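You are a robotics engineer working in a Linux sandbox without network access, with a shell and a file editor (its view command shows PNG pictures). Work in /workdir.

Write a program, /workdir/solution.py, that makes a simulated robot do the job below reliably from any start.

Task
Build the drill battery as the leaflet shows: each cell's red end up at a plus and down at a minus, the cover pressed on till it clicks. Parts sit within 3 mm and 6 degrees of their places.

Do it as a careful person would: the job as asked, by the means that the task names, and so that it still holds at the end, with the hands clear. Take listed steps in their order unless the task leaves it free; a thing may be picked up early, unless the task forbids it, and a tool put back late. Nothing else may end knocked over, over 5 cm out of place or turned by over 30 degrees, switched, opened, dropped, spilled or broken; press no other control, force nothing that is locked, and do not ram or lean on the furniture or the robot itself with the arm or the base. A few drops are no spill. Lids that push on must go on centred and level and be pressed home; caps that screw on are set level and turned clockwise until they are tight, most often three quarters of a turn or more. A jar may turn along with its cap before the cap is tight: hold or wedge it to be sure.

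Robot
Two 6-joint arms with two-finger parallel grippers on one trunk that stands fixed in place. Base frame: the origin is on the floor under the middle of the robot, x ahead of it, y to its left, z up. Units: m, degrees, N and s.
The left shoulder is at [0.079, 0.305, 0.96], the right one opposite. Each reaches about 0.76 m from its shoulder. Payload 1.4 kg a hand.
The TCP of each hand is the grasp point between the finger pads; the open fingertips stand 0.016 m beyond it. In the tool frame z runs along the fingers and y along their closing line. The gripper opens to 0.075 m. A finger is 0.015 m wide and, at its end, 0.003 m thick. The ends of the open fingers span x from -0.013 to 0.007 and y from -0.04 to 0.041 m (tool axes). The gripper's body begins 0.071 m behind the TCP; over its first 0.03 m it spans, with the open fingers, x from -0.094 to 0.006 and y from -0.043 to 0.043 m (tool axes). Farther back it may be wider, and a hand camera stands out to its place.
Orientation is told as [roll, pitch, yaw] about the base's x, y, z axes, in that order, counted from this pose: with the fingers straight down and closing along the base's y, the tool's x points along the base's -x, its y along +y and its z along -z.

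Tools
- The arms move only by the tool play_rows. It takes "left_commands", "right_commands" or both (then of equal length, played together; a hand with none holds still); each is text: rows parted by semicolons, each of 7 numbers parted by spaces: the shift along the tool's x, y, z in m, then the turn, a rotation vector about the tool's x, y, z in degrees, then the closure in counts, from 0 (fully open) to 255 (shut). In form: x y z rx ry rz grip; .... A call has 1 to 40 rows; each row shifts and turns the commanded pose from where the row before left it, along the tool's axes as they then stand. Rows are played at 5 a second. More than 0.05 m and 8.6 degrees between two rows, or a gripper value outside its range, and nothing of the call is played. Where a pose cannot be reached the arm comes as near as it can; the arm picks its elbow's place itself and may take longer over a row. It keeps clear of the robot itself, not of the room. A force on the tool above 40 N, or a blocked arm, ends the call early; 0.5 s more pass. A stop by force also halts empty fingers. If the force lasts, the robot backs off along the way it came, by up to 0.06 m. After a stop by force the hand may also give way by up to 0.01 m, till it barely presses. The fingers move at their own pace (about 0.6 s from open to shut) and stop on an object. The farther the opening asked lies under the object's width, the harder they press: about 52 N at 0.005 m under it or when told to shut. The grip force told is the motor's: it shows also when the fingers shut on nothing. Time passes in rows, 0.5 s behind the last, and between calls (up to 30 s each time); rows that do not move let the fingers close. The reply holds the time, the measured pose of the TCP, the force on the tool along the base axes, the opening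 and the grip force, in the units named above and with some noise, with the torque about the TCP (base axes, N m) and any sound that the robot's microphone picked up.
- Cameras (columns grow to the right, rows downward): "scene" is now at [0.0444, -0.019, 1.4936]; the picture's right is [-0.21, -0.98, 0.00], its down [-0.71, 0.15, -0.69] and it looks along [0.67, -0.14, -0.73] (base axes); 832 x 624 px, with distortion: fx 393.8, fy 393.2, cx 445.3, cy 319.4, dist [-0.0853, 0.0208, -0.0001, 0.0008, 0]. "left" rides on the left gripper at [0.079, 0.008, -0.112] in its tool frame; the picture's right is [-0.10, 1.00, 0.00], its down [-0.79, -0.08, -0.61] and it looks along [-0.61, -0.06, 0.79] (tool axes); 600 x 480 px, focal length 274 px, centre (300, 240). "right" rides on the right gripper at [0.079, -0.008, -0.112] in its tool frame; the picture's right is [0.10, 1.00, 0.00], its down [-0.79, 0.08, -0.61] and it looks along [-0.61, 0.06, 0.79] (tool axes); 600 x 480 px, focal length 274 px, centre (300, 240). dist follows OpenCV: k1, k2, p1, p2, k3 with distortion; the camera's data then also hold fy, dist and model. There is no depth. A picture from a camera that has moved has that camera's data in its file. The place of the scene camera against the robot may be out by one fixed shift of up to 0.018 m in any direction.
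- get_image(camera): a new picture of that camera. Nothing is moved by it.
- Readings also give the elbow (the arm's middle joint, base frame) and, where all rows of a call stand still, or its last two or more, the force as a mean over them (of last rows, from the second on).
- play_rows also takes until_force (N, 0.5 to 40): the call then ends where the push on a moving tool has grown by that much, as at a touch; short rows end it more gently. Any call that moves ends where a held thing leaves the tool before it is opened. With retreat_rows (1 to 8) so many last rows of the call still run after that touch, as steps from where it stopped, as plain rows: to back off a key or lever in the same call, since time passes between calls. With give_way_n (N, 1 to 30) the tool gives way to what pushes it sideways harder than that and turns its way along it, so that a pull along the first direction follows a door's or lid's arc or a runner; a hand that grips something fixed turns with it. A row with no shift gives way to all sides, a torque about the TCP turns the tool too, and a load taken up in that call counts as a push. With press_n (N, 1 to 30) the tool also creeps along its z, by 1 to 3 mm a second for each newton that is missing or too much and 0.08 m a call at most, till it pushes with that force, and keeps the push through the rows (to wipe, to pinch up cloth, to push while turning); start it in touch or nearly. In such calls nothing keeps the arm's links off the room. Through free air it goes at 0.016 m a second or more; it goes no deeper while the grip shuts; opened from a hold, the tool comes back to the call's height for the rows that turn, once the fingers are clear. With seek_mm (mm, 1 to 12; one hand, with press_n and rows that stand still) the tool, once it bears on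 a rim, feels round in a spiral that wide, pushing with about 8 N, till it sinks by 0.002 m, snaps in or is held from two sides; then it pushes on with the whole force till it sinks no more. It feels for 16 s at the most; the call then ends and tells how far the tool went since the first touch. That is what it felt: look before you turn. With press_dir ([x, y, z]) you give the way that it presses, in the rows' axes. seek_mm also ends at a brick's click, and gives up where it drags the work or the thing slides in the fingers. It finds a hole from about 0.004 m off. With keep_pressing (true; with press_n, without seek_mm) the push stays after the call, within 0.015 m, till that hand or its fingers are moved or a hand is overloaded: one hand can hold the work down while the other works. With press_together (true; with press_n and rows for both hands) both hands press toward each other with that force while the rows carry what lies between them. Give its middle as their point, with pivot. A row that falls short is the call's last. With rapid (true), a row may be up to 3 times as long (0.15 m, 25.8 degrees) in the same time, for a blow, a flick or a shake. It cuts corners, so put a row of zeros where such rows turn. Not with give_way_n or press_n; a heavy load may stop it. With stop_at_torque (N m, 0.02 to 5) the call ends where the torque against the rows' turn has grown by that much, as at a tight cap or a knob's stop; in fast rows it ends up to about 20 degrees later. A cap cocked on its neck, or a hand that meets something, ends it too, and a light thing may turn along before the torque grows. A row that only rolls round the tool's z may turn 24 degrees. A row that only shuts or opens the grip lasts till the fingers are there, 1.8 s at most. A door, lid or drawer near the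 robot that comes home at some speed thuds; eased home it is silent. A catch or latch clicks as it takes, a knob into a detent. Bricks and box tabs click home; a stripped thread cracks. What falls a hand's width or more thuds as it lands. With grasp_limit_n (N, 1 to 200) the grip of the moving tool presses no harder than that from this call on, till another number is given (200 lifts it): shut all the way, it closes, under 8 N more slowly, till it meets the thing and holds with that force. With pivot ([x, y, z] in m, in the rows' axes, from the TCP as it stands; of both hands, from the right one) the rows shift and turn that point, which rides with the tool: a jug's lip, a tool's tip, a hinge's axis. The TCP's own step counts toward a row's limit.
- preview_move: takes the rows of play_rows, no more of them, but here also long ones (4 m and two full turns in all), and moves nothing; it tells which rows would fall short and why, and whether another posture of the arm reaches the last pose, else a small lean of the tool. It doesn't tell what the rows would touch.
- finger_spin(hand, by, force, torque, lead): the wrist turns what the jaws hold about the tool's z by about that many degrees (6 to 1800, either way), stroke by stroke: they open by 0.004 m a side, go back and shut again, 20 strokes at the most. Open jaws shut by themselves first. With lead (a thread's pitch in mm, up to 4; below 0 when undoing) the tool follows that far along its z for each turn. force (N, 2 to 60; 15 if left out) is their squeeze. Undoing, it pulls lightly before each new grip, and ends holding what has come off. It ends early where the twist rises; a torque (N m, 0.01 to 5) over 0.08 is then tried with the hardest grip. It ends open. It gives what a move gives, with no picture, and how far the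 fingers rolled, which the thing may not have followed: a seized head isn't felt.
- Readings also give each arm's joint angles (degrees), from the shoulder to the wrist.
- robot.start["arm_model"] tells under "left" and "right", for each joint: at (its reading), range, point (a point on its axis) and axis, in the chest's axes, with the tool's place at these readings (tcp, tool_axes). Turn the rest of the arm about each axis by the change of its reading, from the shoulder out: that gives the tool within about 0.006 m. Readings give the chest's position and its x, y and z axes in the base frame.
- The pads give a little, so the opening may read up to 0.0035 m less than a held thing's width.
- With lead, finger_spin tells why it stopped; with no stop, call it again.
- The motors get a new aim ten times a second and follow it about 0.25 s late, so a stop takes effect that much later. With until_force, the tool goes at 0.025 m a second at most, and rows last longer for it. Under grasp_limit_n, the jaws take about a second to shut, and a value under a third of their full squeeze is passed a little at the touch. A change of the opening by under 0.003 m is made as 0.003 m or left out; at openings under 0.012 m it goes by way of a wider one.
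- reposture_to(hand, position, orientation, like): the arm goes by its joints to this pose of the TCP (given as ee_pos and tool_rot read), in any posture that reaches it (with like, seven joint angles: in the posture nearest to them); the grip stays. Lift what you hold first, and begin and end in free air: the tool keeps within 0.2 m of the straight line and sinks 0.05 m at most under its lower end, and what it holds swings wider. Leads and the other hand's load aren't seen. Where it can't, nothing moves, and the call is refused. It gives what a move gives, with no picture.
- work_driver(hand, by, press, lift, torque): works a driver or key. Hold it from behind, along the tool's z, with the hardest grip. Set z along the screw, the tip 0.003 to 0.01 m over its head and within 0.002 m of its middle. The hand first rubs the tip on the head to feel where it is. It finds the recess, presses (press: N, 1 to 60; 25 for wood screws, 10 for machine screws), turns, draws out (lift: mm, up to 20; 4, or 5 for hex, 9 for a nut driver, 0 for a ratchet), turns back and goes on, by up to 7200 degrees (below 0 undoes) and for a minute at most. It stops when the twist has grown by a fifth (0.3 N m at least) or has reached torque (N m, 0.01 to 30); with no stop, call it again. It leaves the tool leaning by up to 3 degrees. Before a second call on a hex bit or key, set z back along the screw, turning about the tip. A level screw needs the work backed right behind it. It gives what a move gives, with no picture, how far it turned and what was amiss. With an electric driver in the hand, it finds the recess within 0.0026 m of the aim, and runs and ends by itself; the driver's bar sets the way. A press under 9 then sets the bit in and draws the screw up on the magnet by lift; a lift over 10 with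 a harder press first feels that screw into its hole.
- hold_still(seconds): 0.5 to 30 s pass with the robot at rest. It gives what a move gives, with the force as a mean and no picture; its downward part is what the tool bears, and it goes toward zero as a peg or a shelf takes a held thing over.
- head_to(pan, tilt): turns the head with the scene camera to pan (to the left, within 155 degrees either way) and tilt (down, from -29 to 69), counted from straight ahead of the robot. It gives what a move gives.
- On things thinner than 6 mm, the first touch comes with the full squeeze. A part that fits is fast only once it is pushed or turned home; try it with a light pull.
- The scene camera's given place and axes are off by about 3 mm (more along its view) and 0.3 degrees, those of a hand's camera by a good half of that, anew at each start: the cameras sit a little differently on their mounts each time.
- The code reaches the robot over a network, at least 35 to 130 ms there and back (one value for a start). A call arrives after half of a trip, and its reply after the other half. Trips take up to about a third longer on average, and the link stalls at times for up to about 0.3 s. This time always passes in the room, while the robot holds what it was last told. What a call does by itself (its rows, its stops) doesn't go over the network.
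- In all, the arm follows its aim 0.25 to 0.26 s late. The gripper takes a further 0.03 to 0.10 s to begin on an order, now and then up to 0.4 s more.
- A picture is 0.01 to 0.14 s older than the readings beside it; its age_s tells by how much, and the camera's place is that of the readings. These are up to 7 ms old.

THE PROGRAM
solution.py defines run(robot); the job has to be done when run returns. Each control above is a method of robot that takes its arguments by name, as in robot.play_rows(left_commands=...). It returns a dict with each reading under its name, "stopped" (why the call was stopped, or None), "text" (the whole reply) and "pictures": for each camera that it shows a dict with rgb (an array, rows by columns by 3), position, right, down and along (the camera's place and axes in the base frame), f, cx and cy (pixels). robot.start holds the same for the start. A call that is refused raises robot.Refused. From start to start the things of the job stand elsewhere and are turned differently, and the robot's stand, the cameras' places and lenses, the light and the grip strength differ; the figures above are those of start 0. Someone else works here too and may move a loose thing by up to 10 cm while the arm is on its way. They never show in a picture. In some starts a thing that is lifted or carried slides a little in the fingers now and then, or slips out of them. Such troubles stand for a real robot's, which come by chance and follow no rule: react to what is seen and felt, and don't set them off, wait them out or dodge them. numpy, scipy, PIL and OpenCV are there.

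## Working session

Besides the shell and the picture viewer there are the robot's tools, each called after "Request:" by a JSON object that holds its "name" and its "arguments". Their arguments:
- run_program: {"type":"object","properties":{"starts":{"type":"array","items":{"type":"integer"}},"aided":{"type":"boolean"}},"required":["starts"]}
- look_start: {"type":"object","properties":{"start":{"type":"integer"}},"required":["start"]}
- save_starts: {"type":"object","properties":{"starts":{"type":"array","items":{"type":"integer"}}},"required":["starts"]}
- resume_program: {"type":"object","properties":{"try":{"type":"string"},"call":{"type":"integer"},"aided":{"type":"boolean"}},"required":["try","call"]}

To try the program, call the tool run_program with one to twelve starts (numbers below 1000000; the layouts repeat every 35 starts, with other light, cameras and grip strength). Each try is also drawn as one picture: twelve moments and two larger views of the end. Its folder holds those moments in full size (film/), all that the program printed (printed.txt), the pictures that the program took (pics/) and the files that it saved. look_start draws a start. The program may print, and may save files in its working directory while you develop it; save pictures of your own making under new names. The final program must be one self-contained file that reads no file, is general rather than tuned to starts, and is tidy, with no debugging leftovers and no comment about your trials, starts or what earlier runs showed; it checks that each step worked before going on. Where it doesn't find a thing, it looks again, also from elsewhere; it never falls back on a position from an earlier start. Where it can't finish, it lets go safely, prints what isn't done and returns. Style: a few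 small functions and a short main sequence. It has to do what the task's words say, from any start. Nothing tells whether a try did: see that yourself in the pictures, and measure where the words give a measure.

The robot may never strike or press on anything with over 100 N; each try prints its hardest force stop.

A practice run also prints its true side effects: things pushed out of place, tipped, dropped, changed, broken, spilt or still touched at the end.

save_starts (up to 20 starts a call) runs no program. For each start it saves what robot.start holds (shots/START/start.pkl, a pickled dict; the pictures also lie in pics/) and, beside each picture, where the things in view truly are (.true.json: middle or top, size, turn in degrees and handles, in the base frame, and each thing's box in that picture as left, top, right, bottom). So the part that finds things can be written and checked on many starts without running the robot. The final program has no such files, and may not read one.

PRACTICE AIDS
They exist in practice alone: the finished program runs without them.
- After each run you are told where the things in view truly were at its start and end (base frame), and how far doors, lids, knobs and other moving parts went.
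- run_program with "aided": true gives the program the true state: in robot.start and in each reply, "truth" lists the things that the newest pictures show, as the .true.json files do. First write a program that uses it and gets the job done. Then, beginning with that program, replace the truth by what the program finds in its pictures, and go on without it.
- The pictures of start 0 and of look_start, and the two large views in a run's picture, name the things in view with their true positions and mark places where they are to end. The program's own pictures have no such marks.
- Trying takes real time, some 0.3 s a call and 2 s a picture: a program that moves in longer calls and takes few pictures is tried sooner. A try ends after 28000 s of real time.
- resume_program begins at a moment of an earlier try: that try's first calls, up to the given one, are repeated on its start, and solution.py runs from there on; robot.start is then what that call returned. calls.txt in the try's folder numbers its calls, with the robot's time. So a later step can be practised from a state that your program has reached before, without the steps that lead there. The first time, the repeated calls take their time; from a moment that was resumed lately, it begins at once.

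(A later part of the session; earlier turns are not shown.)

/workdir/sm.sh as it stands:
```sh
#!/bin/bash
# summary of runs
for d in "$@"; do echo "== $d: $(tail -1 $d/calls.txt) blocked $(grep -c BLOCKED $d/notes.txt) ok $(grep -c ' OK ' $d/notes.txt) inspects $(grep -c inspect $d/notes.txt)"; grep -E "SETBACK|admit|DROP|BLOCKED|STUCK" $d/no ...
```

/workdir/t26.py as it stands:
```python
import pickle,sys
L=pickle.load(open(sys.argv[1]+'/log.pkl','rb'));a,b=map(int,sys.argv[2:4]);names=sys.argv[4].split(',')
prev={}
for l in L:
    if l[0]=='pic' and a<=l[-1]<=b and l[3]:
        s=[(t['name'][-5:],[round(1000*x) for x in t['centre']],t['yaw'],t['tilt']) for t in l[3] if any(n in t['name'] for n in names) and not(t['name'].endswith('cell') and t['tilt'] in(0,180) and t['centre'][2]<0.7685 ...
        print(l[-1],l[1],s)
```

Request:
{"name": "run_program", "arguments": {"starts": [84,85,70,71,72,73,74,76,77,78], "aided": true}}

```text
start 84: the program ran to its end; ended at 703 s after 361 calls; force stops 0; side effects: none; picture: runs/027_start84/film.png
truly, at the start (base frame, m): battery case middle [0.433, -0.066, 0.771], turned -118.0 degrees; battery cell middle [0.291, 0.1, 0.761], turned -24.0 degrees; battery cell middle [0.375, 0.13, 0.765], turned 90.0 degrees; battery cell middle [0.375, 0.075, 0.765], turned 90.0 degrees; battery cell middle [0.328, 0.249, 0.761], turned 71.0 degrees; battery cell middle [0.651, 0.094, 0.761], turned -45.0 degrees; battery cell middle [0.367, -0.351, 0.765], turned 93.0 degrees; battery cell middle [0.37, -0.406, 0.765], turned 93.0 degrees; battery cell middle [0.373, -0.461, 0.765], turned 93.0 degrees; battery cell middle [0.427, -0.348, 0.765], turned 93.0 degrees; battery cell middle [0.488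, -0.312, 0.761], turned -7.0 degrees; link board middle [0.283, -0.146, 0.765], turned -75.0 degrees; battery cover middle [0.274, -0.349, 0.77], turned -93.0 degrees; cell block middle [0.4, -0.404, 0.748], turned -87.0 degrees; cell block middle [0.405, 0.13, 0.748], turned -90.0 degrees; leaflet middle [0.627, -0.16, 0.873], turned -90.0 degrees
truly, at the end (base frame, m): battery case middle [0.365, -0.147, 0.771], turned -73.0 degrees; battery cell middle [0.339, -0.102, 0.768], turned -36.0 degrees; battery cell middle [0.361, -0.174, 0.768], turned 93.0 degrees; battery cell middle [0.347, -0.126, 0.768], turned 94.0 degrees; battery cell middle [0.353, -0.15, 0.768], turned 44.0 degrees; battery cell middle [0.368, -0.198, 0.768], turned -12.0 degrees; battery cell middle [0.377, -0.143, 0.768], turned -142.0 degrees; battery cell middle [0.37, -0.119, 0.768], turned -128.0 degrees; battery cell middle [0.362, -0.095, 0.768], turned 96.0 degrees; battery cell middle [0.392, -0.191, 0.768], turned -113.0 degrees; battery cell middle [0.385, -0.167, 0.768], turned -39.0 degrees; link board middle [0.365, -0.147, 0.815], turned -73.0 degrees; battery cover middle [0.365, -0.147, 0.796], turned -73.0 degrees; small grindstone middle [0.34, 0.625, 0.748], turned -90.0 degrees; cell block middle [0.399, -0.404, 0.748], turned -87.0 degrees; hand crank middle [0.44, 0.561, 0.79], turned 90.0 degrees

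start 85: the program ran to its end; ended at 893 s after 460 calls; force stops 0; side effects: none; picture: runs/027_start85/film.png
truly, at the start (base frame, m): battery case middle [0.409, 0.051, 0.771], turned 124.0 degrees; battery cell middle [0.274, 0.321, 0.761], turned 57.0 degrees; battery cell middle [0.375, 0.23, 0.765], turned 90.0 degrees; battery cell middle [0.375, 0.175, 0.765], turned 90.0 degrees; battery cell middle [0.327, 0.344, 0.761], turned -27.0 degrees; battery cell middle [0.539, 0.307, 0.761], turned -80.0 degrees; battery cell middle [0.383, -0.191, 0.765], turned 92.0 degrees; battery cell middle [0.385, -0.246, 0.765], turned 92.0 degrees; battery cell middle [0.386, -0.301, 0.765], turned 92.0 degrees; battery cell middle [0.443, -0.189, 0.765], turned 92.0 degrees; link board middle [0.254, 0.098, 0.765], turned -86.0 degrees; battery cover middle [0.287, -0.139, 0.77], turned -78.0 degrees; cell block middle [0.415, -0.245, 0.748], turned -88.0 degrees; cell block middle [0.405, 0.23, 0.748], turned -90.0 degrees; hand crank middle [0.44, 0.661, 0.79], turned 90.0 degrees; small grindstone middle [0.34, 0.725, 0.748], turned -90.0 degrees
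truly, at the end (base frame, m): battery case middle [0.41, 0.051, 0.771], turned 124.0 degrees; link board middle [0.41, 0.05, 0.815], turned 124.0 degrees; battery cover middle [0.41, 0.051, 0.796], turned 124.0 degrees; punch box middle [0.18, -0.59, 0.748], turned -4.0 degrees; brown mailer left inner wall middle [0.198, -0.692, 0.741], turned to -0.0 degrees (shut 90.0, open 0.0); brown mailer left wall top middle [0.198, -0.724, 0.741], turned to -0.0 degrees (shut 90.0, open 0.0); hand crank middle [0.44, 0.661, 0.79], turned 90.0 degrees; brown mailer left outer wall middle [0.198, -0.757, 0.741], turned to -0.0 degrees (shut 90.0, open 0.0); small grindstone middle [0.34, 0.725, 0.748], turned -90.0 degrees; brown mailer left back ear middle [0.274, -0.769, 0.741], turned to 0.0 degrees (shut 90.0, open 0.0); brown mailer left front ear middle [0.123, -0.769, 0.741], turned to -0.0 degrees (shut 90.0, open 0.0); tool rest middle [0.44, 0.742, 0.786], turned -90.0 degrees; cell block middle [0.405, 0.23, 0.748], turned -90.0 degrees; brown mailer left lid wing middle [0.35, -0.777, 0.741], turned to 0.0 degrees (shut 90.0, open 0.0); cell block middle [0.415, -0.245, 0.748], turned -88.0 degrees; peg block middle [0.44, 0.75, 0.758], turned -90.0 degrees
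truly, parts that move: brown mailer left front ear turns from 90 (shut) to 0 (open) degrees: -0 at the start, -0 to -0 on the way, -0 at the end; brown mailer left inner wall turns from 90 (shut) to 0 (open) degrees: -0 at the start, -0 to -0 on the way, -0 at the end; brown mailer left wall top turns from 90 (shut) to 0 (open) degrees: -0 at the start, -0 to -0 on the way, -0 at the end; brown mailer left outer wall turns from 90 (shut) to 0 (open) degrees: -0 at the start, -0 to -0 on the way, -0 at the end; brown mailer left back ear turns from 90 (shut) to 0 (open) degrees: 0 at the start, 0 to 0 on the way, 0 at the end; brown mailer left lid wing turns from 90 (shut) to 0 (open) degrees: 0 at the start, 0 to 0 on the way, 0 at the end

start 70: the program ran to its end; ended at 693 s after 392 calls; force stops 0; side effects: none; picture: runs/027_start70/film.png
truly, at the start (base frame, m): battery case middle [0.506, -0.099, 0.771], turned 85.0 degrees; battery cell middle [0.534, 0.181, 0.765], turned 86.0 degrees; battery cell middle [0.53, 0.126, 0.765], turned 86.0 degrees; battery cell middle [0.527, 0.071, 0.765], turned 86.0 degrees; battery cell middle [0.53, 0.261, 0.761], turned -23.0 degrees; battery cell middle [0.656, 0.057, 0.761], turned 54.0 degrees; battery cell middle [0.555, -0.353, 0.765], turned 99.0 degrees; battery cell middle [0.563, -0.407, 0.765], turned 99.0 degrees; battery cell middle [0.615, -0.343, 0.765], turned 99.0 degrees; battery cell middle [0.623, -0.398, 0.765], turned 99.0 degrees; link board middle [0.425, 0.192, 0.765], turned 65.0 degrees; battery cover middle [0.451, -0.348, 0.77], turned 85.0 degrees; small grindstone middle [0.49, 0.625, 0.748], turned -90.0 degrees; hand crank middle [0.59, 0.561,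 0.79], turned 90.0 degrees; cell block middle [0.56, 0.124, 0.748], turned -94.0 degrees; cell block middle [0.593, -0.402, 0.748], turned -81.0 degrees
truly, at the end (base frame, m): battery case middle [0.508, -0.1, 0.771], turned 85.0 degrees; battery cell middle [0.515, -0.151, 0.768], turned 52.0 degrees; battery cell middle [0.517, -0.126, 0.768], turned 5.0 degrees; battery cell middle [0.525, -0.051, 0.768], turned 6.0 degrees; battery cell middle [0.491, -0.149, 0.768], turned 50.0 degrees; battery cell middle [0.493, -0.124, 0.768], turned -175.0 degrees; battery cell middle [0.495, -0.099, 0.768], turned -158.0 degrees; battery cell middle [0.5, -0.049, 0.768], turned 155.0 degrees; link board middle [0.508, -0.1, 0.815], turned 85.0 degrees; battery cover middle [0.508, -0.1, 0.796], turned 85.0 degrees; punch box middle [0.33, -0.69, 0.748], turned -4.0 degrees; small grindstone middle [0.49, 0.625, 0.748], turned -90.0 degrees; brown mailer left inner wall middle [0.348, -0.792, 0.741], turned to -0.0 degrees (shut 90.0, open 0.0); hand crank middle [0.59, 0.561, 0.79], turned 90.0 degrees
truly, parts that move: brown mailer left inner wall turns from 90 (shut) to 0 (open) degrees: -0 at the start, -0 to -0 on the way, -0 at the end

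start 71: the program ran to its end; ended at 588 s after 339 calls; force stops 0; side effects: none; picture: runs/027_start71/film.png
truly, at the start (base frame, m): battery case middle [0.46, -0.039, 0.771], turned -61.0 degrees; battery cell middle [0.475, 0.235, 0.765], turned 90.0 degrees; battery cell middle [0.475, 0.18, 0.765], turned 90.0 degrees; battery cell middle [0.475, 0.125, 0.765], turned 90.0 degrees; battery cell middle [0.501, 0.302, 0.761], turned -107.0 degrees; battery cell middle [0.682, 0.202, 0.761], turned 165.0 degrees; battery cell middle [0.491, -0.299, 0.765], turned 86.0 degrees; battery cell middle [0.487, -0.353, 0.765], turned 86.0 degrees; battery cell middle [0.483, -0.408, 0.765], turned 86.0 degrees; battery cell middle [0.551, -0.303, 0.765], turned 86.0 degrees; battery cell middle [0.618, -0.335, 0.761], turned 170.0 degrees; link board middle [0.364, 0.25, 0.765], turned 68.0 degrees; battery cover middle [0.375, -0.269, 0.77], turned 65.0 degrees; cell block middle [0.517, -0.356, 0.748], turned -94.0 degrees; hand crank middle [0.54, 0.611, 0.79], turned 90.0 degrees; cell block middle [0.505, 0.18, 0.748], turned -90.0 degrees
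truly, at the end (base frame, m): battery case middle [0.465, -0.001, 0.771], turned 74.0 degrees; battery cell middle [0.439, -0.046, 0.768], turned -166.0 degrees; battery cell middle [0.445, -0.021, 0.768], turned 176.0 degrees; battery cell middle [0.452, 0.002, 0.768], turned 175.0 degrees; battery cell middle [0.466, 0.05, 0.768], turned 130.0 degrees; battery cell middle [0.46, 0.026, 0.768], turned -117.0 degrees; link board middle [0.465, -0.001, 0.815], turned 74.0 degrees; battery cover middle [0.465, -0.001, 0.796], turned 74.0 degrees; punch box middle [0.28, -0.64, 0.748], turned -4.0 degrees; brown mailer left inner wall middle [0.298, -0.742, 0.741], turned to -0.0 degrees (shut 90.0, open 0.0); small grindstone middle [0.44, 0.675, 0.748], turned -90.0 degrees; brown mailer left wall top middle [0.298, -0.774, 0.741], turned to -0.0 degrees (shut 90.0, open 0.0); cell block middle [0.516, -0.356, 0.748], turned -94.0 degrees; hand crank middle [0.54, 0.611, 0.79], turned 90.0 degrees; brown mailer left outer wall middle [0.298, -0.807, 0.741], turned to -0.0 degrees (shut 90.0, open 0.0); brown mailer left front ear middle [0.223, -0.82, 0.741], turned to -0.0 degrees (shut 90.0, open 0.0)
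truly, parts that move: brown mailer left inner wall turns from 90 (shut) to 0 (open) degrees: -0 at the start, -0 to -0 on the way, -0 at the end; brown mailer left wall top turns from 90 (shut) to 0 (open) degrees: -0 at the start, -0 to -0 on the way, -0 at the end; brown mailer left outer wall turns from 90 (shut) to 0 (open) degrees: -0 at the start, -0 to -0 on the way, -0 at the end; brown mailer left front ear turns from 90 (shut) to 0 (open) degrees: -0 at the start, -0 to -0 on the way, -0 at the end

start 72: the program ran to its end; ended at 616 s after 353 calls; force stops 0; side effects: none; picture: runs/027_start72/film.png
truly, at the start (base frame, m): battery case middle [0.536, 0.049, 0.771], turned -137.0 degrees; battery cell middle [0.421, 0.313, 0.761], turned 40.0 degrees; battery cell middle [0.482, 0.23, 0.765], turned 92.0 degrees; battery cell middle [0.484, 0.175, 0.765], turned 92.0 degrees; battery cell middle [0.613, 0.296, 0.761], turned -95.0 degrees; battery cell middle [0.6, 0.205, 0.761], turned 1.0 degrees; battery cell middle [0.475, -0.205, 0.765], turned 90.0 degrees; battery cell middle [0.423, -0.265, 0.761], turned -76.0 degrees; battery cell middle [0.475, -0.315, 0.765], turned 90.0 degrees; battery cell middle [0.535, -0.205, 0.765], turned 90.0 degrees; battery cell middle [0.665, -0.292, 0.761], turned 38.0 degrees; link board middle [0.373, 0.088, 0.765], turned 99.0 degrees; battery cover middle [0.373, -0.137, 0.77], turned 120.0 degrees; punch box middle [0.28, -0.59, 0.748], turned -4.0 degrees; brown mailer left inner wall middle [0.298, -0.692, 0.741], turned to -0.0 degrees (shut 90.0, open 0.0); brown mailer left wall top middle [0.298, -0.724, 0.741], turned to -0.0 degrees (shut 90.0, open 0.0)
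truly, at the end (base frame, m): battery case middle [0.465, -0.039, 0.771], turned 105.0 degrees; battery cell middle [0.447, -0.018, 0.768], turned -40.0 degrees; battery cell middle [0.441, 0.006, 0.768], turned 16.0 degrees; battery cell middle [0.471, -0.012, 0.768], turned 96.0 degrees; battery cell middle [0.465, 0.012, 0.768], turned -126.0 degrees; battery cell middle [0.477, -0.036, 0.768], turned -12.0 degrees; battery cell middle [0.453, -0.043, 0.768], turned -177.0 degrees; battery cell middle [0.46, -0.066, 0.768], turned 26.0 degrees; battery cell middle [0.466, -0.091, 0.768], turned 61.0 degrees; battery cell middle [0.484, -0.061, 0.768], turned 62.0 degrees; battery cell middle [0.49, -0.084, 0.768], turned 66.0 degrees; link board middle [0.466, -0.04, 0.815], turned 105.0 degrees; battery cover middle [0.465, -0.039, 0.796], turned 105.0 degrees; punch box middle [0.28, -0.59, 0.748], turned -4.0 degrees; brown mailer left inner wall middle [0.298, -0.692, 0.741], turned to -0.0 degrees (shut 90.0, open 0.0); brown mailer left wall top middle [0.298, -0.724, 0.741], turned to -0.0 degrees (shut 90.0, open 0.0)
truly, parts that move: brown mailer left inner wall turns from 90 (shut) to 0 (open) degrees: -0 at the start, -0 to -0 on the way, -0 at the end; brown mailer left wall top turns from 90 (shut) to 0 (open) degrees: -0 at the start, -0 to -0 on the way, -0 at the end; brown mailer left front ear turns from 90 (shut) to 0 (open) degrees: -0 at the start, -0 to -0 on the way, -0 at the end

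start 73: the program ran to its end; ended at 679 s after 399 calls; force stops 0; side effects: none; picture: runs/027_start73/film.png
truly, at the start (base frame, m): battery case middle [0.584, -0.016, 0.771], turned 111.0 degrees; battery cell middle [0.483, 0.317, 0.761], turned 49.0 degrees; battery cell middle [0.514, 0.195, 0.765], turned 91.0 degrees; battery cell middle [0.515, 0.14, 0.765], turned 91.0 degrees; battery cell middle [0.742, 0.233, 0.761], turned -146.0 degrees; battery cell middle [0.642, 0.124, 0.761], turned -64.0 degrees; battery cell middle [0.494, -0.282, 0.765], turned 81.0 degrees; battery cell middle [0.388, -0.301, 0.761], turned 80.0 degrees; battery cell middle [0.477, -0.391, 0.765], turned 81.0 degrees; battery cell middle [0.545, -0.346, 0.765], turned 81.0 degrees; link board middle [0.427, 0.064, 0.765], turned 80.0 degrees; battery cover middle [0.42, -0.153, 0.77], turned -95.0 degrees; small grindstone middle [0.49, 0.675, 0.748], turned -90.0 degrees; cell block middle [0.515, -0.341, 0.748], turned -99.0 degrees; hand crank middle [0.59, 0.611, 0.79], turned 90.0 degrees; cell block middle [0.544, 0.196, 0.748], turned -89.0 degrees
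truly, at the end (base frame, m): battery case middle [0.536, -0.125, 0.771], turned 46.0 degrees; battery cell middle [0.51, -0.169, 0.768], turned 7.0 degrees; battery cell middle [0.562, -0.116, 0.768], turned 90.0 degrees; battery cell middle [0.527, -0.151, 0.768], turned 59.0 degrees; battery cell middle [0.58, -0.098, 0.768], turned 157.0 degrees; battery cell middle [0.545, -0.133, 0.768], turned -78.0 degrees; battery cell middle [0.527, -0.116, 0.768], turned 124.0 degrees; battery cell middle [0.51, -0.134, 0.768], turned 124.0 degrees; battery cell middle [0.493, -0.152, 0.768], turned 174.0 degrees; battery cell middle [0.562, -0.08, 0.768], turned 111.0 degrees; battery cell middle [0.545, -0.098, 0.768], turned 127.0 degrees; link board middle [0.536, -0.125, 0.815], turned 46.0 degrees; battery cover middle [0.536, -0.125, 0.796], turned 46.0 degrees; punch box middle [0.33, -0.64, 0.748], turned -4.0 degrees; brown mailer left inner wall middle [0.348, -0.742, 0.741], turned to -0.0 degrees (shut 90.0, open 0.0); brown mailer left wall top middle [0.348, -0.774, 0.741], turned to -0.0 degrees (shut 90.0, open 0.0)
truly, parts that move: brown mailer left inner wall turns from 90 (shut) to 0 (open) degrees: -0 at the start, -0 to -0 on the way, -0 at the end; brown mailer left wall top turns from 90 (shut) to 0 (open) degrees: -0 at the start, -0 to -0 on the way, -0 at the end

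start 74: the program ran to its end; ended at 717 s after 394 calls; force stops 0; side effects: none; picture: runs/027_start74/film.png
truly, at the start (base frame, m): battery case middle [0.431, -0.091, 0.771], turned -26.0 degrees; battery cell middle [0.449, 0.267, 0.761], turned 51.0 degrees; battery cell middle [0.467, 0.15, 0.765], turned 93.0 degrees; battery cell middle [0.47, 0.095, 0.765], turned 93.0 degrees; battery cell middle [0.626, 0.243, 0.761], turned 130.0 degrees; battery cell middle [0.676, 0.195, 0.761], turned 67.0 degrees; battery cell middle [0.499, -0.339, 0.765], turned 85.0 degrees; battery cell middle [0.494, -0.393, 0.765], turned 85.0 degrees; battery cell middle [0.489, -0.448, 0.765], turned 85.0 degrees; battery cell middle [0.559, -0.344, 0.765], turned 85.0 degrees; battery cell middle [0.554, -0.399, 0.765], turned 85.0 degrees; link board middle [0.354, 0.186, 0.765], turned 109.0 degrees; battery cover middle [0.374, -0.28, 0.77], turned -96.0 degrees; cell block middle [0.524, -0.396, 0.748], turned -95.0 degrees; small grindstone middle [0.44, 0.625, 0.748], turned -90.0 degrees; cell block middle [0.497, 0.151, 0.748], turned -87.0 degrees
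truly, at the end (base frame, m): battery case middle [0.432, -0.094, 0.771], turned -23.0 degrees; battery cell middle [0.414, -0.073, 0.768], turned 32.0 degrees; battery cell middle [0.391, -0.063, 0.768], turned 106.0 degrees; battery cell middle [0.459, -0.093, 0.768], turned 77.0 degrees; battery cell middle [0.437, -0.083, 0.768], turned 55.0 degrees; battery cell middle [0.482, -0.103, 0.768], turned 62.0 degrees; link board middle [0.432, -0.094, 0.815], turned -23.0 degrees; battery cover middle [0.432, -0.094, 0.796], turned -24.0 degrees; punch box middle [0.28, -0.69, 0.748], turned -4.0 degrees; small grindstone middle [0.44, 0.625, 0.748], turned -90.0 degrees; hand crank middle [0.54, 0.561, 0.79], turned 90.0 degrees; brown mailer left inner wall middle [0.298, -0.792, 0.741], turned to -0.0 degrees (shut 90.0, open 0.0); cell block middle [0.523, -0.396, 0.748], turned -95.0 degrees; tool rest middle [0.54, 0.642, 0.786], turned -90.0 degrees; brown mailer left wall top middle [0.298, -0.824, 0.741], turned to -0.0 degrees (shut 90.0, open 0.0); spacer pillar middle [0.54, 0.695, 0.79], turned -90.0 degrees
truly, parts that move: brown mailer left inner wall turns from 90 (shut) to 0 (open) degrees: -0 at the start, -0 to -0 on the way, -0 at the end; brown mailer left wall top turns from 90 (shut) to 0 (open) degrees: -0 at the start, -0 to -0 on the way, -0 at the end

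start 76: the program ran to its end; ended at 631 s after 363 calls; force stops 0; side effects: none; picture: runs/027_start76/film.png
truly, at the start (base frame, m): battery case middle [0.404, -0.007, 0.77], turned 71.0 degrees; battery cell middle [0.39, 0.331, 0.761], turned -10.0 degrees; battery cell middle [0.475, 0.23, 0.765], turned 90.0 degrees; battery cell middle [0.475, 0.175, 0.765], turned 90.0 degrees; battery cell middle [0.611, 0.335, 0.761], turned 114.0 degrees; battery cell middle [0.595, 0.138, 0.761], turned -132.0 degrees; battery cell middle [0.53, -0.234, 0.765], turned 79.0 degrees; battery cell middle [0.52, -0.288, 0.765], turned 79.0 degrees; battery cell middle [0.51, -0.342, 0.765], turned 79.0 degrees; battery cell middle [0.589, -0.245, 0.765], turned 79.0 degrees; battery cell middle [0.579, -0.299, 0.765], turned 79.0 degrees; link board middle [0.371, 0.203, 0.765], turned -77.0 degrees; battery cover middle [0.393, -0.243, 0.77], turned -90.0 degrees; cell block middle [0.55, -0.293, 0.748], turned -101.0 degrees; cell block middle [0.505, 0.23, 0.748], turned -90.0 degrees; hand crank middle [0.54, 0.661, 0.79], turned 90.0 degrees
truly, at the end (base frame, m): battery case middle [0.47, -0.01, 0.771], turned -74.0 degrees; battery cell middle [0.472, -0.061, 0.768], turned -148.0 degrees; battery cell middle [0.451, 0.011, 0.768], turned 120.0 degrees; battery cell middle [0.444, 0.035, 0.768], turned 126.0 degrees; battery cell middle [0.465, -0.037, 0.768], turned 125.0 degrees; battery cell middle [0.458, -0.013, 0.768], turned 123.0 degrees; link board middle [0.47, -0.01, 0.815], turned -74.0 degrees; battery cover middle [0.47, -0.01, 0.796], turned -74.0 degrees; punch box middle [0.28, -0.59, 0.748], turned -4.0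 degrees; brown mailer left inner wall middle [0.298, -0.692, 0.741], turned to -0.0 degrees (shut 90.0, open 0.0); brown mailer left wall top middle [0.298, -0.724, 0.741], turned to -0.0 degrees (shut 90.0, open 0.0); brown mailer left outer wall middle [0.298, -0.757, 0.741], turned to -0.0 degrees (shut 90.0, open 0.0); brown mailer left front ear middle [0.223, -0.77, 0.741], turned to -0.0 degrees (shut 90.0, open 0.0); brown mailer left back ear middle [0.373, -0.77, 0.741], turned to 0.0 degrees (shut 90.0, open 0.0); small grindstone middle [0.44, 0.725, 0.748], turned -90.0 degrees; hand crank middle [0.54, 0.661, 0.79], turned 90.0 degrees
truly, parts that move: brown mailer left inner wall turns from 90 (shut) to 0 (open) degrees: -0 at the start, -0 to -0 on the way, -0 at the end; brown mailer left wall top turns from 90 (shut) to 0 (open) degrees: -0 at the start, -0 to -0 on the way, -0 at the end; brown mailer left front ear turns from 90 (shut) to 0 (open) degrees: -0 at the start, -0 to -0 on the way, -0 at the end; brown mailer left outer wall turns from 90 (shut) to 0 (open) degrees: -0 at the start, -0 to -0 on the way, -0 at the end; brown mailer left back ear turns from 90 (shut) to 0 (open) degrees: 0 at the start, 0 to 0 on the way, 0 at the end

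start 77: the program ran to its end; ended at 730 s after 387 calls; force stops 0; side effects: none; picture: runs/027_start77/film.png
truly, at the start (base frame, m): battery case middle [0.491, 0.067, 0.771], turned -70.0 degrees; battery cell middle [0.43, 0.373, 0.761], turned 160.0 degrees; battery cell middle [0.425, 0.28, 0.765], turned 90.0 degrees; battery cell middle [0.425, 0.225, 0.765], turned 90.0 degrees; battery cell middle [0.668, 0.305, 0.761], turned 25.0 degrees; battery cell middle [0.567, 0.286, 0.761], turned -163.0 degrees; battery cell middle [0.411, -0.206, 0.765], turned 98.0 degrees; battery cell middle [0.419, -0.26, 0.765], turned 98.0 degrees; battery cell middle [0.426, -0.315, 0.765], turned 98.0 degrees; battery cell middle [0.47, -0.198, 0.765], turned 98.0 degrees; battery cell middle [0.566, -0.219, 0.761], turned -58.0 degrees; link board middle [0.33, 0.172, 0.765], turned 111.0 degrees; battery cover middle [0.318, -0.158, 0.77], turned -81.0 degrees; cell block middle [0.448, -0.256, 0.748], turned -82.0 degrees; cell block middle [0.455, 0.28, 0.748], turned -90.0 degrees; hand crank middle [0.49, 0.711, 0.79], turned 90.0 degrees
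truly, at the end (base frame, m): battery case middle [0.436, 0.008, 0.771], turned 1.0 degrees; battery cell middle [0.411, 0.02, 0.768], turned 149.0 degrees; battery cell middle [0.435, 0.021, 0.768], turned 89.0 degrees; battery cell middle [0.486, 0.021, 0.768], turned 89.0 degrees; battery cell middle [0.46, 0.021, 0.768], turned -161.0 degrees; battery cell middle [0.385, 0.02, 0.768], turned 112.0 degrees; link board middle [0.436, 0.008, 0.815], turned 0.0 degrees; battery cover middle [0.436, 0.008, 0.796], turned 0.0 degrees; punch box middle [0.23, -0.54, 0.748], turned -4.0 degrees; brown mailer left inner wall middle [0.248, -0.642, 0.741], turned to -0.0 degrees (shut 90.0, open 0.0); brown mailer left wall top middle [0.248, -0.674, 0.741], turned to -0.0 degrees (shut 90.0, open 0.0); brown mailer left outer wall middle [0.248, -0.707, 0.741], turned to -0.0 degrees (shut 90.0, open 0.0); brown mailer left front ear middle [0.173, -0.72, 0.741], turned to -0.0 degrees (shut 90.0, open 0.0); brown mailer left back ear middle [0.323, -0.72, 0.741], turned to 0.0 degrees (shut 90.0, open 0.0); brown mailer left lid wing middle [0.4, -0.727, 0.741], turned to 0.0 degrees (shut 90.0, open 0.0); brown mailer middle [0.248, -0.815, 0.741], turned -90.0 degrees
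truly, parts that move: brown mailer left front ear turns from 90 (shut) to 0 (open) degrees: -0 at the start, -0 to -0 on the way, -0 at the end; brown mailer front wall turns from 90 (shut) to 0 (open) degrees: 0 at the start, 0 to 0 on the way, 0 at the end; brown mailer left inner wall turns from 90 (shut) to 0 (open) degrees: -0 at the start, -0 to -0 on the way, -0 at the end; brown mailer left wall top turns from 90 (shut) to 0 (open) degrees: -0 at the start, -0 to -0 on the way, -0 at the end; brown mailer left outer wall turns from 90 (shut) to 0 (open) degrees: -0 at the start, -0 to -0 on the way, -0 at the end; brown mailer left back ear turns from 90 (shut) to 0 (open) degrees: 0 at the start, 0 to 0 on the way, 0 at the end; brown mailer left lid wing turns from 90 (shut) to 0 (open) degrees: 0 at the start, 0 to 0 on the way, 0 at the end

start 78: the program ran to its end; ended at 1018 s after 449 calls; force stops 0; side effects: none; picture: runs/027_start78/film.png
truly, at the start (base frame, m): battery case middle [0.447, -0.089, 0.771], turned -128.0 degrees; battery cell middle [0.35, 0.235, 0.761], turned -70.0 degrees; battery cell middle [0.475, 0.13, 0.765], turned 90.0 degrees; battery cell middle [0.475, 0.075, 0.765], turned 90.0 degrees; battery cell middle [0.615, 0.192, 0.761], turned -98.0 degrees; battery cell middle [0.588, 0.132, 0.761], turned -177.0 degrees; battery cell middle [0.455, -0.296, 0.765], turned 89.0 degrees; battery cell middle [0.453, -0.35, 0.765], turned 89.0 degrees; battery cell middle [0.452, -0.405, 0.765], turned 89.0 degrees; battery cell middle [0.515, -0.297, 0.765], turned 89.0 degrees; battery cell middle [0.603, -0.345, 0.761], turned -71.0 degrees; link board middle [0.365, 0.084, 0.765],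 turned -81.0 degrees; battery cover middle [0.373, -0.357, 0.77], turned -93.0 degrees; punch box middle [0.28, -0.69, 0.748], turned -4.0 degrees; hand crank middle [0.54, 0.561, 0.79], turned 90.0 degrees; small grindstone middle [0.44, 0.625, 0.748], turned -90.0 degrees
truly, at the end (base frame, m): battery case middle [0.462, -0.056, 0.771], turned -78.0 degrees; battery cell middle [0.468, -0.029, 0.768], turned -120.0 degrees; battery cell middle [0.463, -0.004, 0.768], turned 47.0 degrees; battery cell middle [0.443, -0.034, 0.768], turned 73.0 degrees; battery cell middle [0.46, -0.107, 0.768], turned -133.0 degrees; battery cell middle [0.45, -0.059, 0.768], turned 162.0 degrees; battery cell middle [0.473, -0.053, 0.768], turned -168.0 degrees; battery cell middle [0.479, -0.078, 0.768], turned 41.0 degrees; battery cell middle [0.484, -0.102, 0.768], turned -166.0 degrees; battery cell middle [0.455, -0.083, 0.768], turned -50.0 degrees; battery cell middle [0.439, -0.01, 0.768], turned -30.0 degrees; link board middle [0.461, -0.056, 0.815], turned -77.0 degrees; battery cover middle [0.462, -0.056, 0.796], turned -78.0 degrees; punch box middle [0.28, -0.69, 0.748], turned -4.0 degrees; small grindstone middle [0.44, 0.625, 0.748], turned -90.0 degrees; cell block middle [0.483, -0.351, 0.748], turned -91.0 degrees
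truly, parts that move: brown mailer left inner wall turns from 90 (shut) to 0 (open) degrees: -0 at the start, -0 to -0 on the way, -0 at the end
```

```bash
cd /workdir; N=20 ./sm.sh runs/027_*; grep -h "push " runs/027_*/notes.txt | awk '{print $4}' | sort | uniq -c; grep -l snap runs/027_*/notes.txt | wc -l
```

```text
== runs/027_start70: 392 693.1 s play_rows blocked 3 ok 23 inspects 12
[257 414] edge 0.0258 BLOCKED [-1.6 -0.4 23.3  0.9  0.9 -1.8] [-0.5, 0.8, 6.3]
[289 467] edge 0.009 BLOCKED [-2.2 -5.3  9.4 -1.5  0.2 -0.1] [-0.3, -0.1, 6.0]
[290 485] felt STUCK [  2.  -16.9   9.1  -9.    1.9   3.1]
[290 485] SETBACK the link board does not go in
[312 532] edge 0.009 BLOCKED [-2.2 -3.6  9.8 -0.8  0.2 -0. ] [-0.2, -1.1, 4.8]
[313 550] felt STUCK [ -5.6 -12.7   9.3  -9.7   1.6   3.4]
[313 550] SETBACK the link board does not go in
== runs/027_start71: 339 587.5 s play_rows blocked 0 ok 24 inspects 12
== runs/027_start72: 353 615.5 s play_rows blocked 0 ok 24 inspects 12
== runs/027_start73: 399 679.3 s play_rows blocked 2 ok 22 inspects 12
[103 195] edge 0.0258 BLOCKED [-4.   1.2 24.2  0.2  0.2  0.6] [2.5, 0.1, 6.8]
[282 482] edge 0.0258 BLOCKED [-2.6  0.4 24.4 -0.3  0.5  0.3] [-4.0, 4.2, 6.0]
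== runs/027_start74: 394 717.1 s play_rows blocked 2 ok 24 inspects 12
[304 501] edge 0.009 BLOCKED [ 0.1 -1.7  8.9  0.3 -0.1  0.4] [1.4, -0.4, 8.1]
[305 518] felt STUCK [ 1.7 -2.4  8.1 -2.6  0.3  0.7]
[305 518] SETBACK the link board does not go in
[321 560] edge 0.009 BLOCKED [ 0.1 -0.4  7.4 -0.2 -0.3  0.1] [4.5, -2.9, 8.9]
[322 578] felt STUCK [ 1.4 -1.2  0.4 -2.7 -1.8  0.6]
[322 578] SETBACK the link board does not go in
== runs/027_start76: 363 630.5 s play_rows blocked 0 ok 24 inspects 12
== runs/027_start77: 387 730.3 s play_rows blocked 0 ok 24 inspects 12
[241 436] SETBACK the right arm stopped in row 6 (right hand): the held thing left the tool; the commanded pose is now the measured one
== runs/027_start78: 449 1018.4 s play_rows blocked 0 ok 24 inspects 12
[191 356] SETBACK the right arm stopped in row 11 (right hand): the held thing left the tool; the commanded pose is now the measured one
[264 554] SETBACK the cell with its red end down cannot be fetched
[290 681] SETBACK the cell with its red end down cannot be fetched
== runs/027_start84: 361 702.5 s play_rows blocked 1 ok 23 inspects 12
[116 248] SETBACK the cell with its red end up is not where it was
[355 675] edge 0.008 BLOCKED [-0.3 -1.3  6.8 -1.2  0.1  0.3] [1.6, 0.5, 9.0]
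== runs/027_start85: 460 893.1 s play_rows blocked 1 ok 27 inspects 12
[335 580] SETBACK the cover does not click
[351 625] edge 0.0394 BLOCKED [-1.1 -0.2 40.1  0.1  0.3 -0. ] [2.5, -3.4, 9.4]
[352 642] felt STUCK [-4.6 -0.4 40.  -2.6  2.6 -0.3]
[352 642] SETBACK the cover does not go in
[377 695] SETBACK the case is not where it was
[391 735] SETBACK the case is not where it was
     11 16
      3 24
      1 31
      1 36
10
```

```bash
cd /workdir && awk -F'[][ ]' '($2>=276 && $2<=292) || ($2>=300 && $2<=345)' runs/027_start70/notes.txt | cut -c1-200 | grep -v -E "travel|rough|chart|survey"; python t26.py runs/027_start70 280 345 case,board | cut -c1-150
```

```text
[276 450] held  board 0.57 [-0.   0.3  0.   0.2  0.1 -0. ]
[276 450] sight case 0.49 [-0.5 -0.7  0.4  0.   0.2 -0.3]
[276 450] aim [ 0.8  0.3 -3.7  0.2 -0.   0.4]
[283 457] held  board 0.57 [-0.1  0.1 -0.   0.   0.1  0. ]
[283 457] sight case 0.48 [ 2.3 -2.3  0.2  0.   0.1  0.1]
[283 457] aim [-2.3  2.5 -3.   0.7  0.5 -0.2]
[287 462] held  board 0.59 [-0.  -0.1 -0.  -0.1  0.1 -0. ]
[287 462] sight case 0.47 [-0.3  1.  -1.3 -0.   0.1  0. ]
[287 462] aim [ 0.8 -0.7 -0.5 -0.1 -0.5 -0. ]
[289 467] edge 0.009 BLOCKED [-2.2 -5.3  9.4 -1.5  0.2 -0.1] [-0.3, -0.1, 6.0]
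[290 485] TEXT None ['the left tool went since the first touch: [0.0069, 0.0055, 0.0024]']
[290 485] felt STUCK [  2.  -16.9   9.1  -9.    1.9   3.1]
[290 485] SETBACK the link board does not go in
[300 518] held  board 0.59 [-0.1  0.5  0.1  0.3  0.1 -0. ]
[300 518] sight case 0.49 [-0.1 -0.5  0.6  0.   0.1 -0.2]
[300 518] aim [ 1.5  2.3 -4.1  0.8 -0.5  0.3]
[307 524] held  board 0.58 [-0.   0.  -0.   0.   0.1 -0. ]
[307 524] sight case 0.48 [ 2.3 -1.9 -0.2  0.   0.1  0.2]
[307 524] aim [-1.8  2.8 -3.5  1.   0.1 -0.4]
[310 528] held  board 0.57 [-0.1 -0.1 -0.  -0.1  0.   0. ]
[310 528] sight case 0.49 [-0.1  0.5 -1.3 -0.   0.1 -0.1]
[310 528] aim [ 0.8  0.1 -0.8  0.2 -0.6  0.2]
[312 532] edge 0.009 BLOCKED [-2.2 -3.6  9.8 -0.8  0.2 -0. ] [-0.2, -1.1, 4.8]
[313 550] TEXT None ['the left tool went since the first touch: [0.0011, -0.0007, 0.0015]']
[313 550] felt STUCK [ -5.6 -12.7   9.3  -9.7   1.6   3.4]
[313 550] SETBACK the link board does not go in
[321 578] held  board 0.45 [ 0.   0.1  0.2  0.3 -0.1 -0. ]
[324 582] set down [-1.4 -5.  -1.8 -0.9  0.3  0. ]
[326 585] == take link board right cost 0.6 0.021 tilt 20 [428.    0.8 741.2  -1.   -0.2  61.9] [507.2 -97.6 789.    0.    0.   86.3]
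[330 599] sight  board 0.45 [ 2.2 -2.   1.2  1.2 -0.   0.6]
[332 601] sight  board 0.50 [-0.4  0.2 -0.1  0.3  0.1 -0. ]
[333 603] reach [ 0.1 -0.5  0.3 -0.1  0.3 -0. ]
[333 603] grasp [ 0.1 -0.5  0.3 -0.1  0.3 -0. ]
[334 604] width 0.0211
[336 606] held  board 0.51 [-0.2  0.6 -0.2  0.  -0.2  0.1]
[338 609] held  board 0.60 [ 0.  -0.3 -0.3 -0.4 -0.1  0.1]
[338 609] sight case 0.57 [-1.3 -4.  -0.4 -0.3  0.3 -0.6]
[340 614] held  board 0.63 [ 0.   0.  -0.   0.2  0.  -0. ]
[340 614] sight case 0.66 [ 0.5  0.8  0.2 -0.  -0.  -0. ]
[340 614] aim [-3.4  0.2 -3.9  0.7  0.4 -0. ]
[345 620] held  board 0.62 [-0.  0.  0.  0. -0.  0.]
[345 620] sight case 0.67 [-1.3 -0.4 -0.5 -0.  -0.  -0.1]
[345 620] aim [ 1.   1.2 -1.7  1.  -0.8 -0.3]
283 left [(' case', [506, -100, 771], 85.0, 0), ('board', [505, -103, 825], 85.0, 1)]
287 left [(' case', [506, -100, 771], 85.0, 0), ('board', [508, -101, 827], 85.0, 0)]
295 scene [(' case', [507, -100, 771], 85.0, 0), ('board', [193, 488, 985], 138.0, 44)]
298 left [(' case', [507, -100, 771], 85.0, 0), ('board', [526, -102, 864], 86.0, 1)]
300 left [(' case', [507, -100, 771], 85.0, 0), ('board', [506, -100, 824], 85.0, 1)]
307 left [(' case', [507, -100, 771], 85.0, 0), ('board', [506, -103, 824], 85.0, 1)]
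310 left [(' case', [507, -100, 771], 85.0, 0), ('board', [508, -101, 827], 85.0, 1)]
318 scene [(' case', [507, -100, 771], 85.0, 0), ('board', [192, 489, 985], 138.0, 44)]
321 left [(' case', [507, -100, 771], 85.0, 0), ('board', [424, 4, 827], 62.0, 1)]
330 right [(' case', [507, -100, 771], 85.0, 0), ('board', [430, -3, 765], 61.0, 0)]
332 right [(' case', [507, -100, 771], 85.0, 0), ('board', [430, -3, 765], 61.0, 0)]
336 right [(' case', [507, -100, 771], 85.0, 0), ('board', [429, -4, 822], 61.0, 0)]
338 right [(' case', [507, -100, 771], 85.0, 0), ('board', [524, -102, 865], 85.0, 0)]
340 right [(' case', [507, -100, 771], 85.0, 0), ('board', [508, -103, 825], 85.0, 0)]
345 right [(' case', [507, -100, 771], 85.0, 0), ('board', [507, -99, 827], 84.0, 1)]
```

```bash
cd /workdir && awk -F'[][ ]' '($2>=290 && $2<=352)' runs/027_start74/notes.txt | cut -c1-200 | grep -v -E "travel|rough|chart|survey"; python t26.py runs/027_start74 295 352 case,board | cut -c1-150
```

```text
[291 477] held  board 0.57 [ 0.8  0.1 -0.1  0.  -0.2  0. ]
[293 484] held  board 0.57 [-0.   0.2  0.1 -0.3  0.  -0. ]
[293 484] sight case 0.54 [-4.1 -0.8 -0.9  0.1 -0.1  0.3]
[295 488] held  board 0.56 [-0.   0.  -0.   0.1  0.1 -0.1]
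[295 488] sight case 0.54 [ 1.4  0.3 -0.3 -0.1 -0.   0. ]
[295 488] aim [-3.3  0.3 -4.1  0.6  0.8 -0. ]
[299 493] held  board 0.58 [ 0. -0. -0. -0. -0. -0.]
[299 493] sight case 0.53 [-0.8 -2.3 -0.1 -0.1  0.1  0.1]
[299 493] aim [-0.4  2.5 -2.9  1.   0.  -0.2]
[302 497] held  board 0.58 [-0.  0.  0. -0.  0. -0.]
[302 497] sight case 0.54 [-0.   0.6 -0.8 -0.1  0.1 -0.1]
[302 497] aim [ 0.2 -0.5 -1.7  0.3  0.2  0.5]
[304 501] edge 0.009 BLOCKED [ 0.1 -1.7  8.9  0.3 -0.1  0.4] [1.4, -0.4, 8.1]
[305 518] TEXT None ['the left tool went since the first touch: [0.0014, -0.0005, 0.0]']
[305 518] felt STUCK [ 1.7 -2.4  8.1 -2.6  0.3  0.7]
[305 518] SETBACK the link board does not go in
[313 548] held  board 0.57 [-0.1  0.2  0.1  0.1  0.1 -0. ]
[313 548] sight case 0.54 [-5.7  2.  -0.2 -0.6  1.5  0.9]
[315 552] held  board 0.57 [ 0.  -0.1 -0.1  0.1  0.  -0. ]
[315 552] sight case 0.52 [ 1.1 -0.6 -0.7 -0.1  0.1  0.1]
[315 552] aim [-1.3  3.1 -3.   0.5  0.2  0.3]
[317 554] held  board 0.57 [-0. -0.  0. -0. -0.  0.]
[317 554] sight case 0.54 [-0.3 -0.7  0.9 -0.1  0.  -0. ]
[317 554] aim [-0.   0.8 -2.5  0.  -0.1  0.2]
[319 556] held  board 0.57 [ 0. -0.  0. -0. -0. -0.]
[319 556] sight case 0.54 [-0.1  0.1 -0.  -0.1  0.  -0. ]
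[319 556] aim [-0.1  0.5 -2.4 -0.1 -0.1  0.2]
[321 560] edge 0.009 BLOCKED [ 0.1 -0.4  7.4 -0.2 -0.3  0.1] [4.5, -2.9, 8.9]
[322 578] TEXT None ['the left tool went since the first touch: [0.0001, -0.0005, 0.0004]']
[322 578] felt STUCK [ 1.4 -1.2  0.4 -2.7 -1.8  0.6]
[322 578] SETBACK the link board does not go in
[330 606] held  board 0.56 [ 0.1 -0.1 -0.1  0.7 -0.2  0.3]
[333 611] set down [ 0.9  0.6 -2.2 -0.   0.   0.1]
[335 613] == take link board left cost 1.9 0.021 tilt 25 [382.3  60.2 740.8  -0.   -0.   91.6] [443.4 -97.1 789.    0.    0.  -25. ]
[337 615] sight  board 0.54 [-0.6  1.8 -0.9  1.8 -0.2 -1.2]
[339 617] sight  board 0.55 [-0.3  0.1  0.3  0.  -0.1  0. ]
[340 619] reach [-0.6 -1.2  0.2  0.1 -0.2 -0. ]
[340 619] grasp [-0.6 -1.2  0.2  0.1 -0.2 -0. ]
[341 620] width 0.0212
[343 622] held  board 0.54 [-1.3  0.1 -3.4 -0.5 -0.1  0.1]
[345 628] held  board 0.62 [-0.   0.4  0.3 -0.6  0.2 -0.2]
[345 628] sight case 0.46 [-7.9  2.3  0.9 -0.1  1.4  1.9]
[347 632] held  board 0.65 [ 0.  -0.1 -0.1  0.2  0.   0. ]
[347 632] sight case 0.52 [ 1.3  0.2 -0.7 -0.1  0.1  0.3]
[347 632] aim [-1.6  0.5 -2.8  0.4  0.1 -0.3]
[352 638] held  board 0.66 [-0.  -0.  -0.1  0.  -0.1  0. ]
[352 638] sight case 0.52 [-1.1 -1.8 -0.7 -0.1  0.1 -0.2]
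[352 638] aim [ 0.4  1.4 -2.5  0.7 -0.3  0.3]
295 left [(' case', [431, -91, 771], -25.0, 1), ('board', [428, -90, 824], -25.0, 1)]
299 left [(' case', [431, -91, 771], -25.0, 0), ('board', [431, -90, 825], -25.0, 2)]
302 left [(' case', [431, -91, 771], -25.0, 0), ('board', [431, -92, 826], -24.0, 1)]
310 scene [(' case', [431, -92, 771], -25.0, 0), ('board', [197, 504, 986], 137.0, 25)]
313 left [(' case', [431, -92, 771], -25.0, 0), ('board', [423, -114, 864], -25.0, 3)]
315 left [(' case', [431, -92, 771], -25.0, 0), ('board', [431, -90, 825], -24.0, 1)]
317 left [(' case', [431, -92, 771], -25.0, 0), ('board', [431, -93, 825], -24.0, 1)]
319 left [(' case', [431, -92, 771], -25.0, 0), ('board', [431, -93, 825], -24.0, 1)]
327 scene [(' case', [432, -94, 771], -23.0, 0), ('board', [197, 501, 985], 137.0, 25)]
330 left [(' case', [432, -94, 771], -23.0, 0), ('board', [369, 58, 828], 91.0, 1)]
337 left [(' case', [432, -94, 771], -23.0, 0), ('board', [372, 57, 765], 90.0, 0)]
339 left [(' case', [432, -94, 771], -23.0, 0), ('board', [372, 57, 765], 90.0, 0)]
343 left [(' case', [432, -94, 771], -23.0, 0), ('board', [373, 56, 822], 90.0, 1)]
345 left [(' case', [432, -94, 771], -23.0, 0), ('board', [427, -117, 865], -25.0, 2)]
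347 left [(' case', [432, -94, 771], -23.0, 0), ('board', [431, -95, 825], -23.0, 1)]
352 left [(' case', [432, -94, 771], -23.0, 0), ('board', [433, -95, 826], -23.0, 1)]
```

```bash
cd /workdir && grep -h -A3 "BLOCKED" runs/01[6-9]_*/notes.txt runs/02*/notes.txt 2>/dev/null | grep -E "BLOCKED|TEXT|STUCK" | grep -v "^--" | cut -c1-210 | python -c "
import sys,re
cur=None
for l in sys.stdin:
    l=l.strip()
    if 'BLOCKED' in l:
        if cur: print(cur)
        cur=re.sub(r'\s+',' ',l.split('edge')[1].replace('BLOCKED',''))[:48]
    elif 'STUCK' in l: cur+=' | STUCK '+re.sub(r'\s+',' ',l.split('STUCK')[1])
    elif 'TEXT' in l: cur+=' | '+re.sub(r'^.*?TEXT (stopped in row \d \(\w+ hand\): )?','',l)[:40]
print(cur)
" | sort; grep -h " OK " runs/02[3-7]*/notes.txt | awk '{print $4}' | sort | uniq -c
```

```text
     25 0.008
     29 0.009
    325 0.0258
     25 0.0264
     25 0.0394
    330 0.043Traceback (most recent call last):
  File "<string>", line 8, in <module>
    cur=re.sub(r'\s+',' ',l.split('edge')[1].replace('BLOCKED',''))[:48]
                          ~~~~~~~~~~~~~~~^^^
IndexError: list index out of range
```

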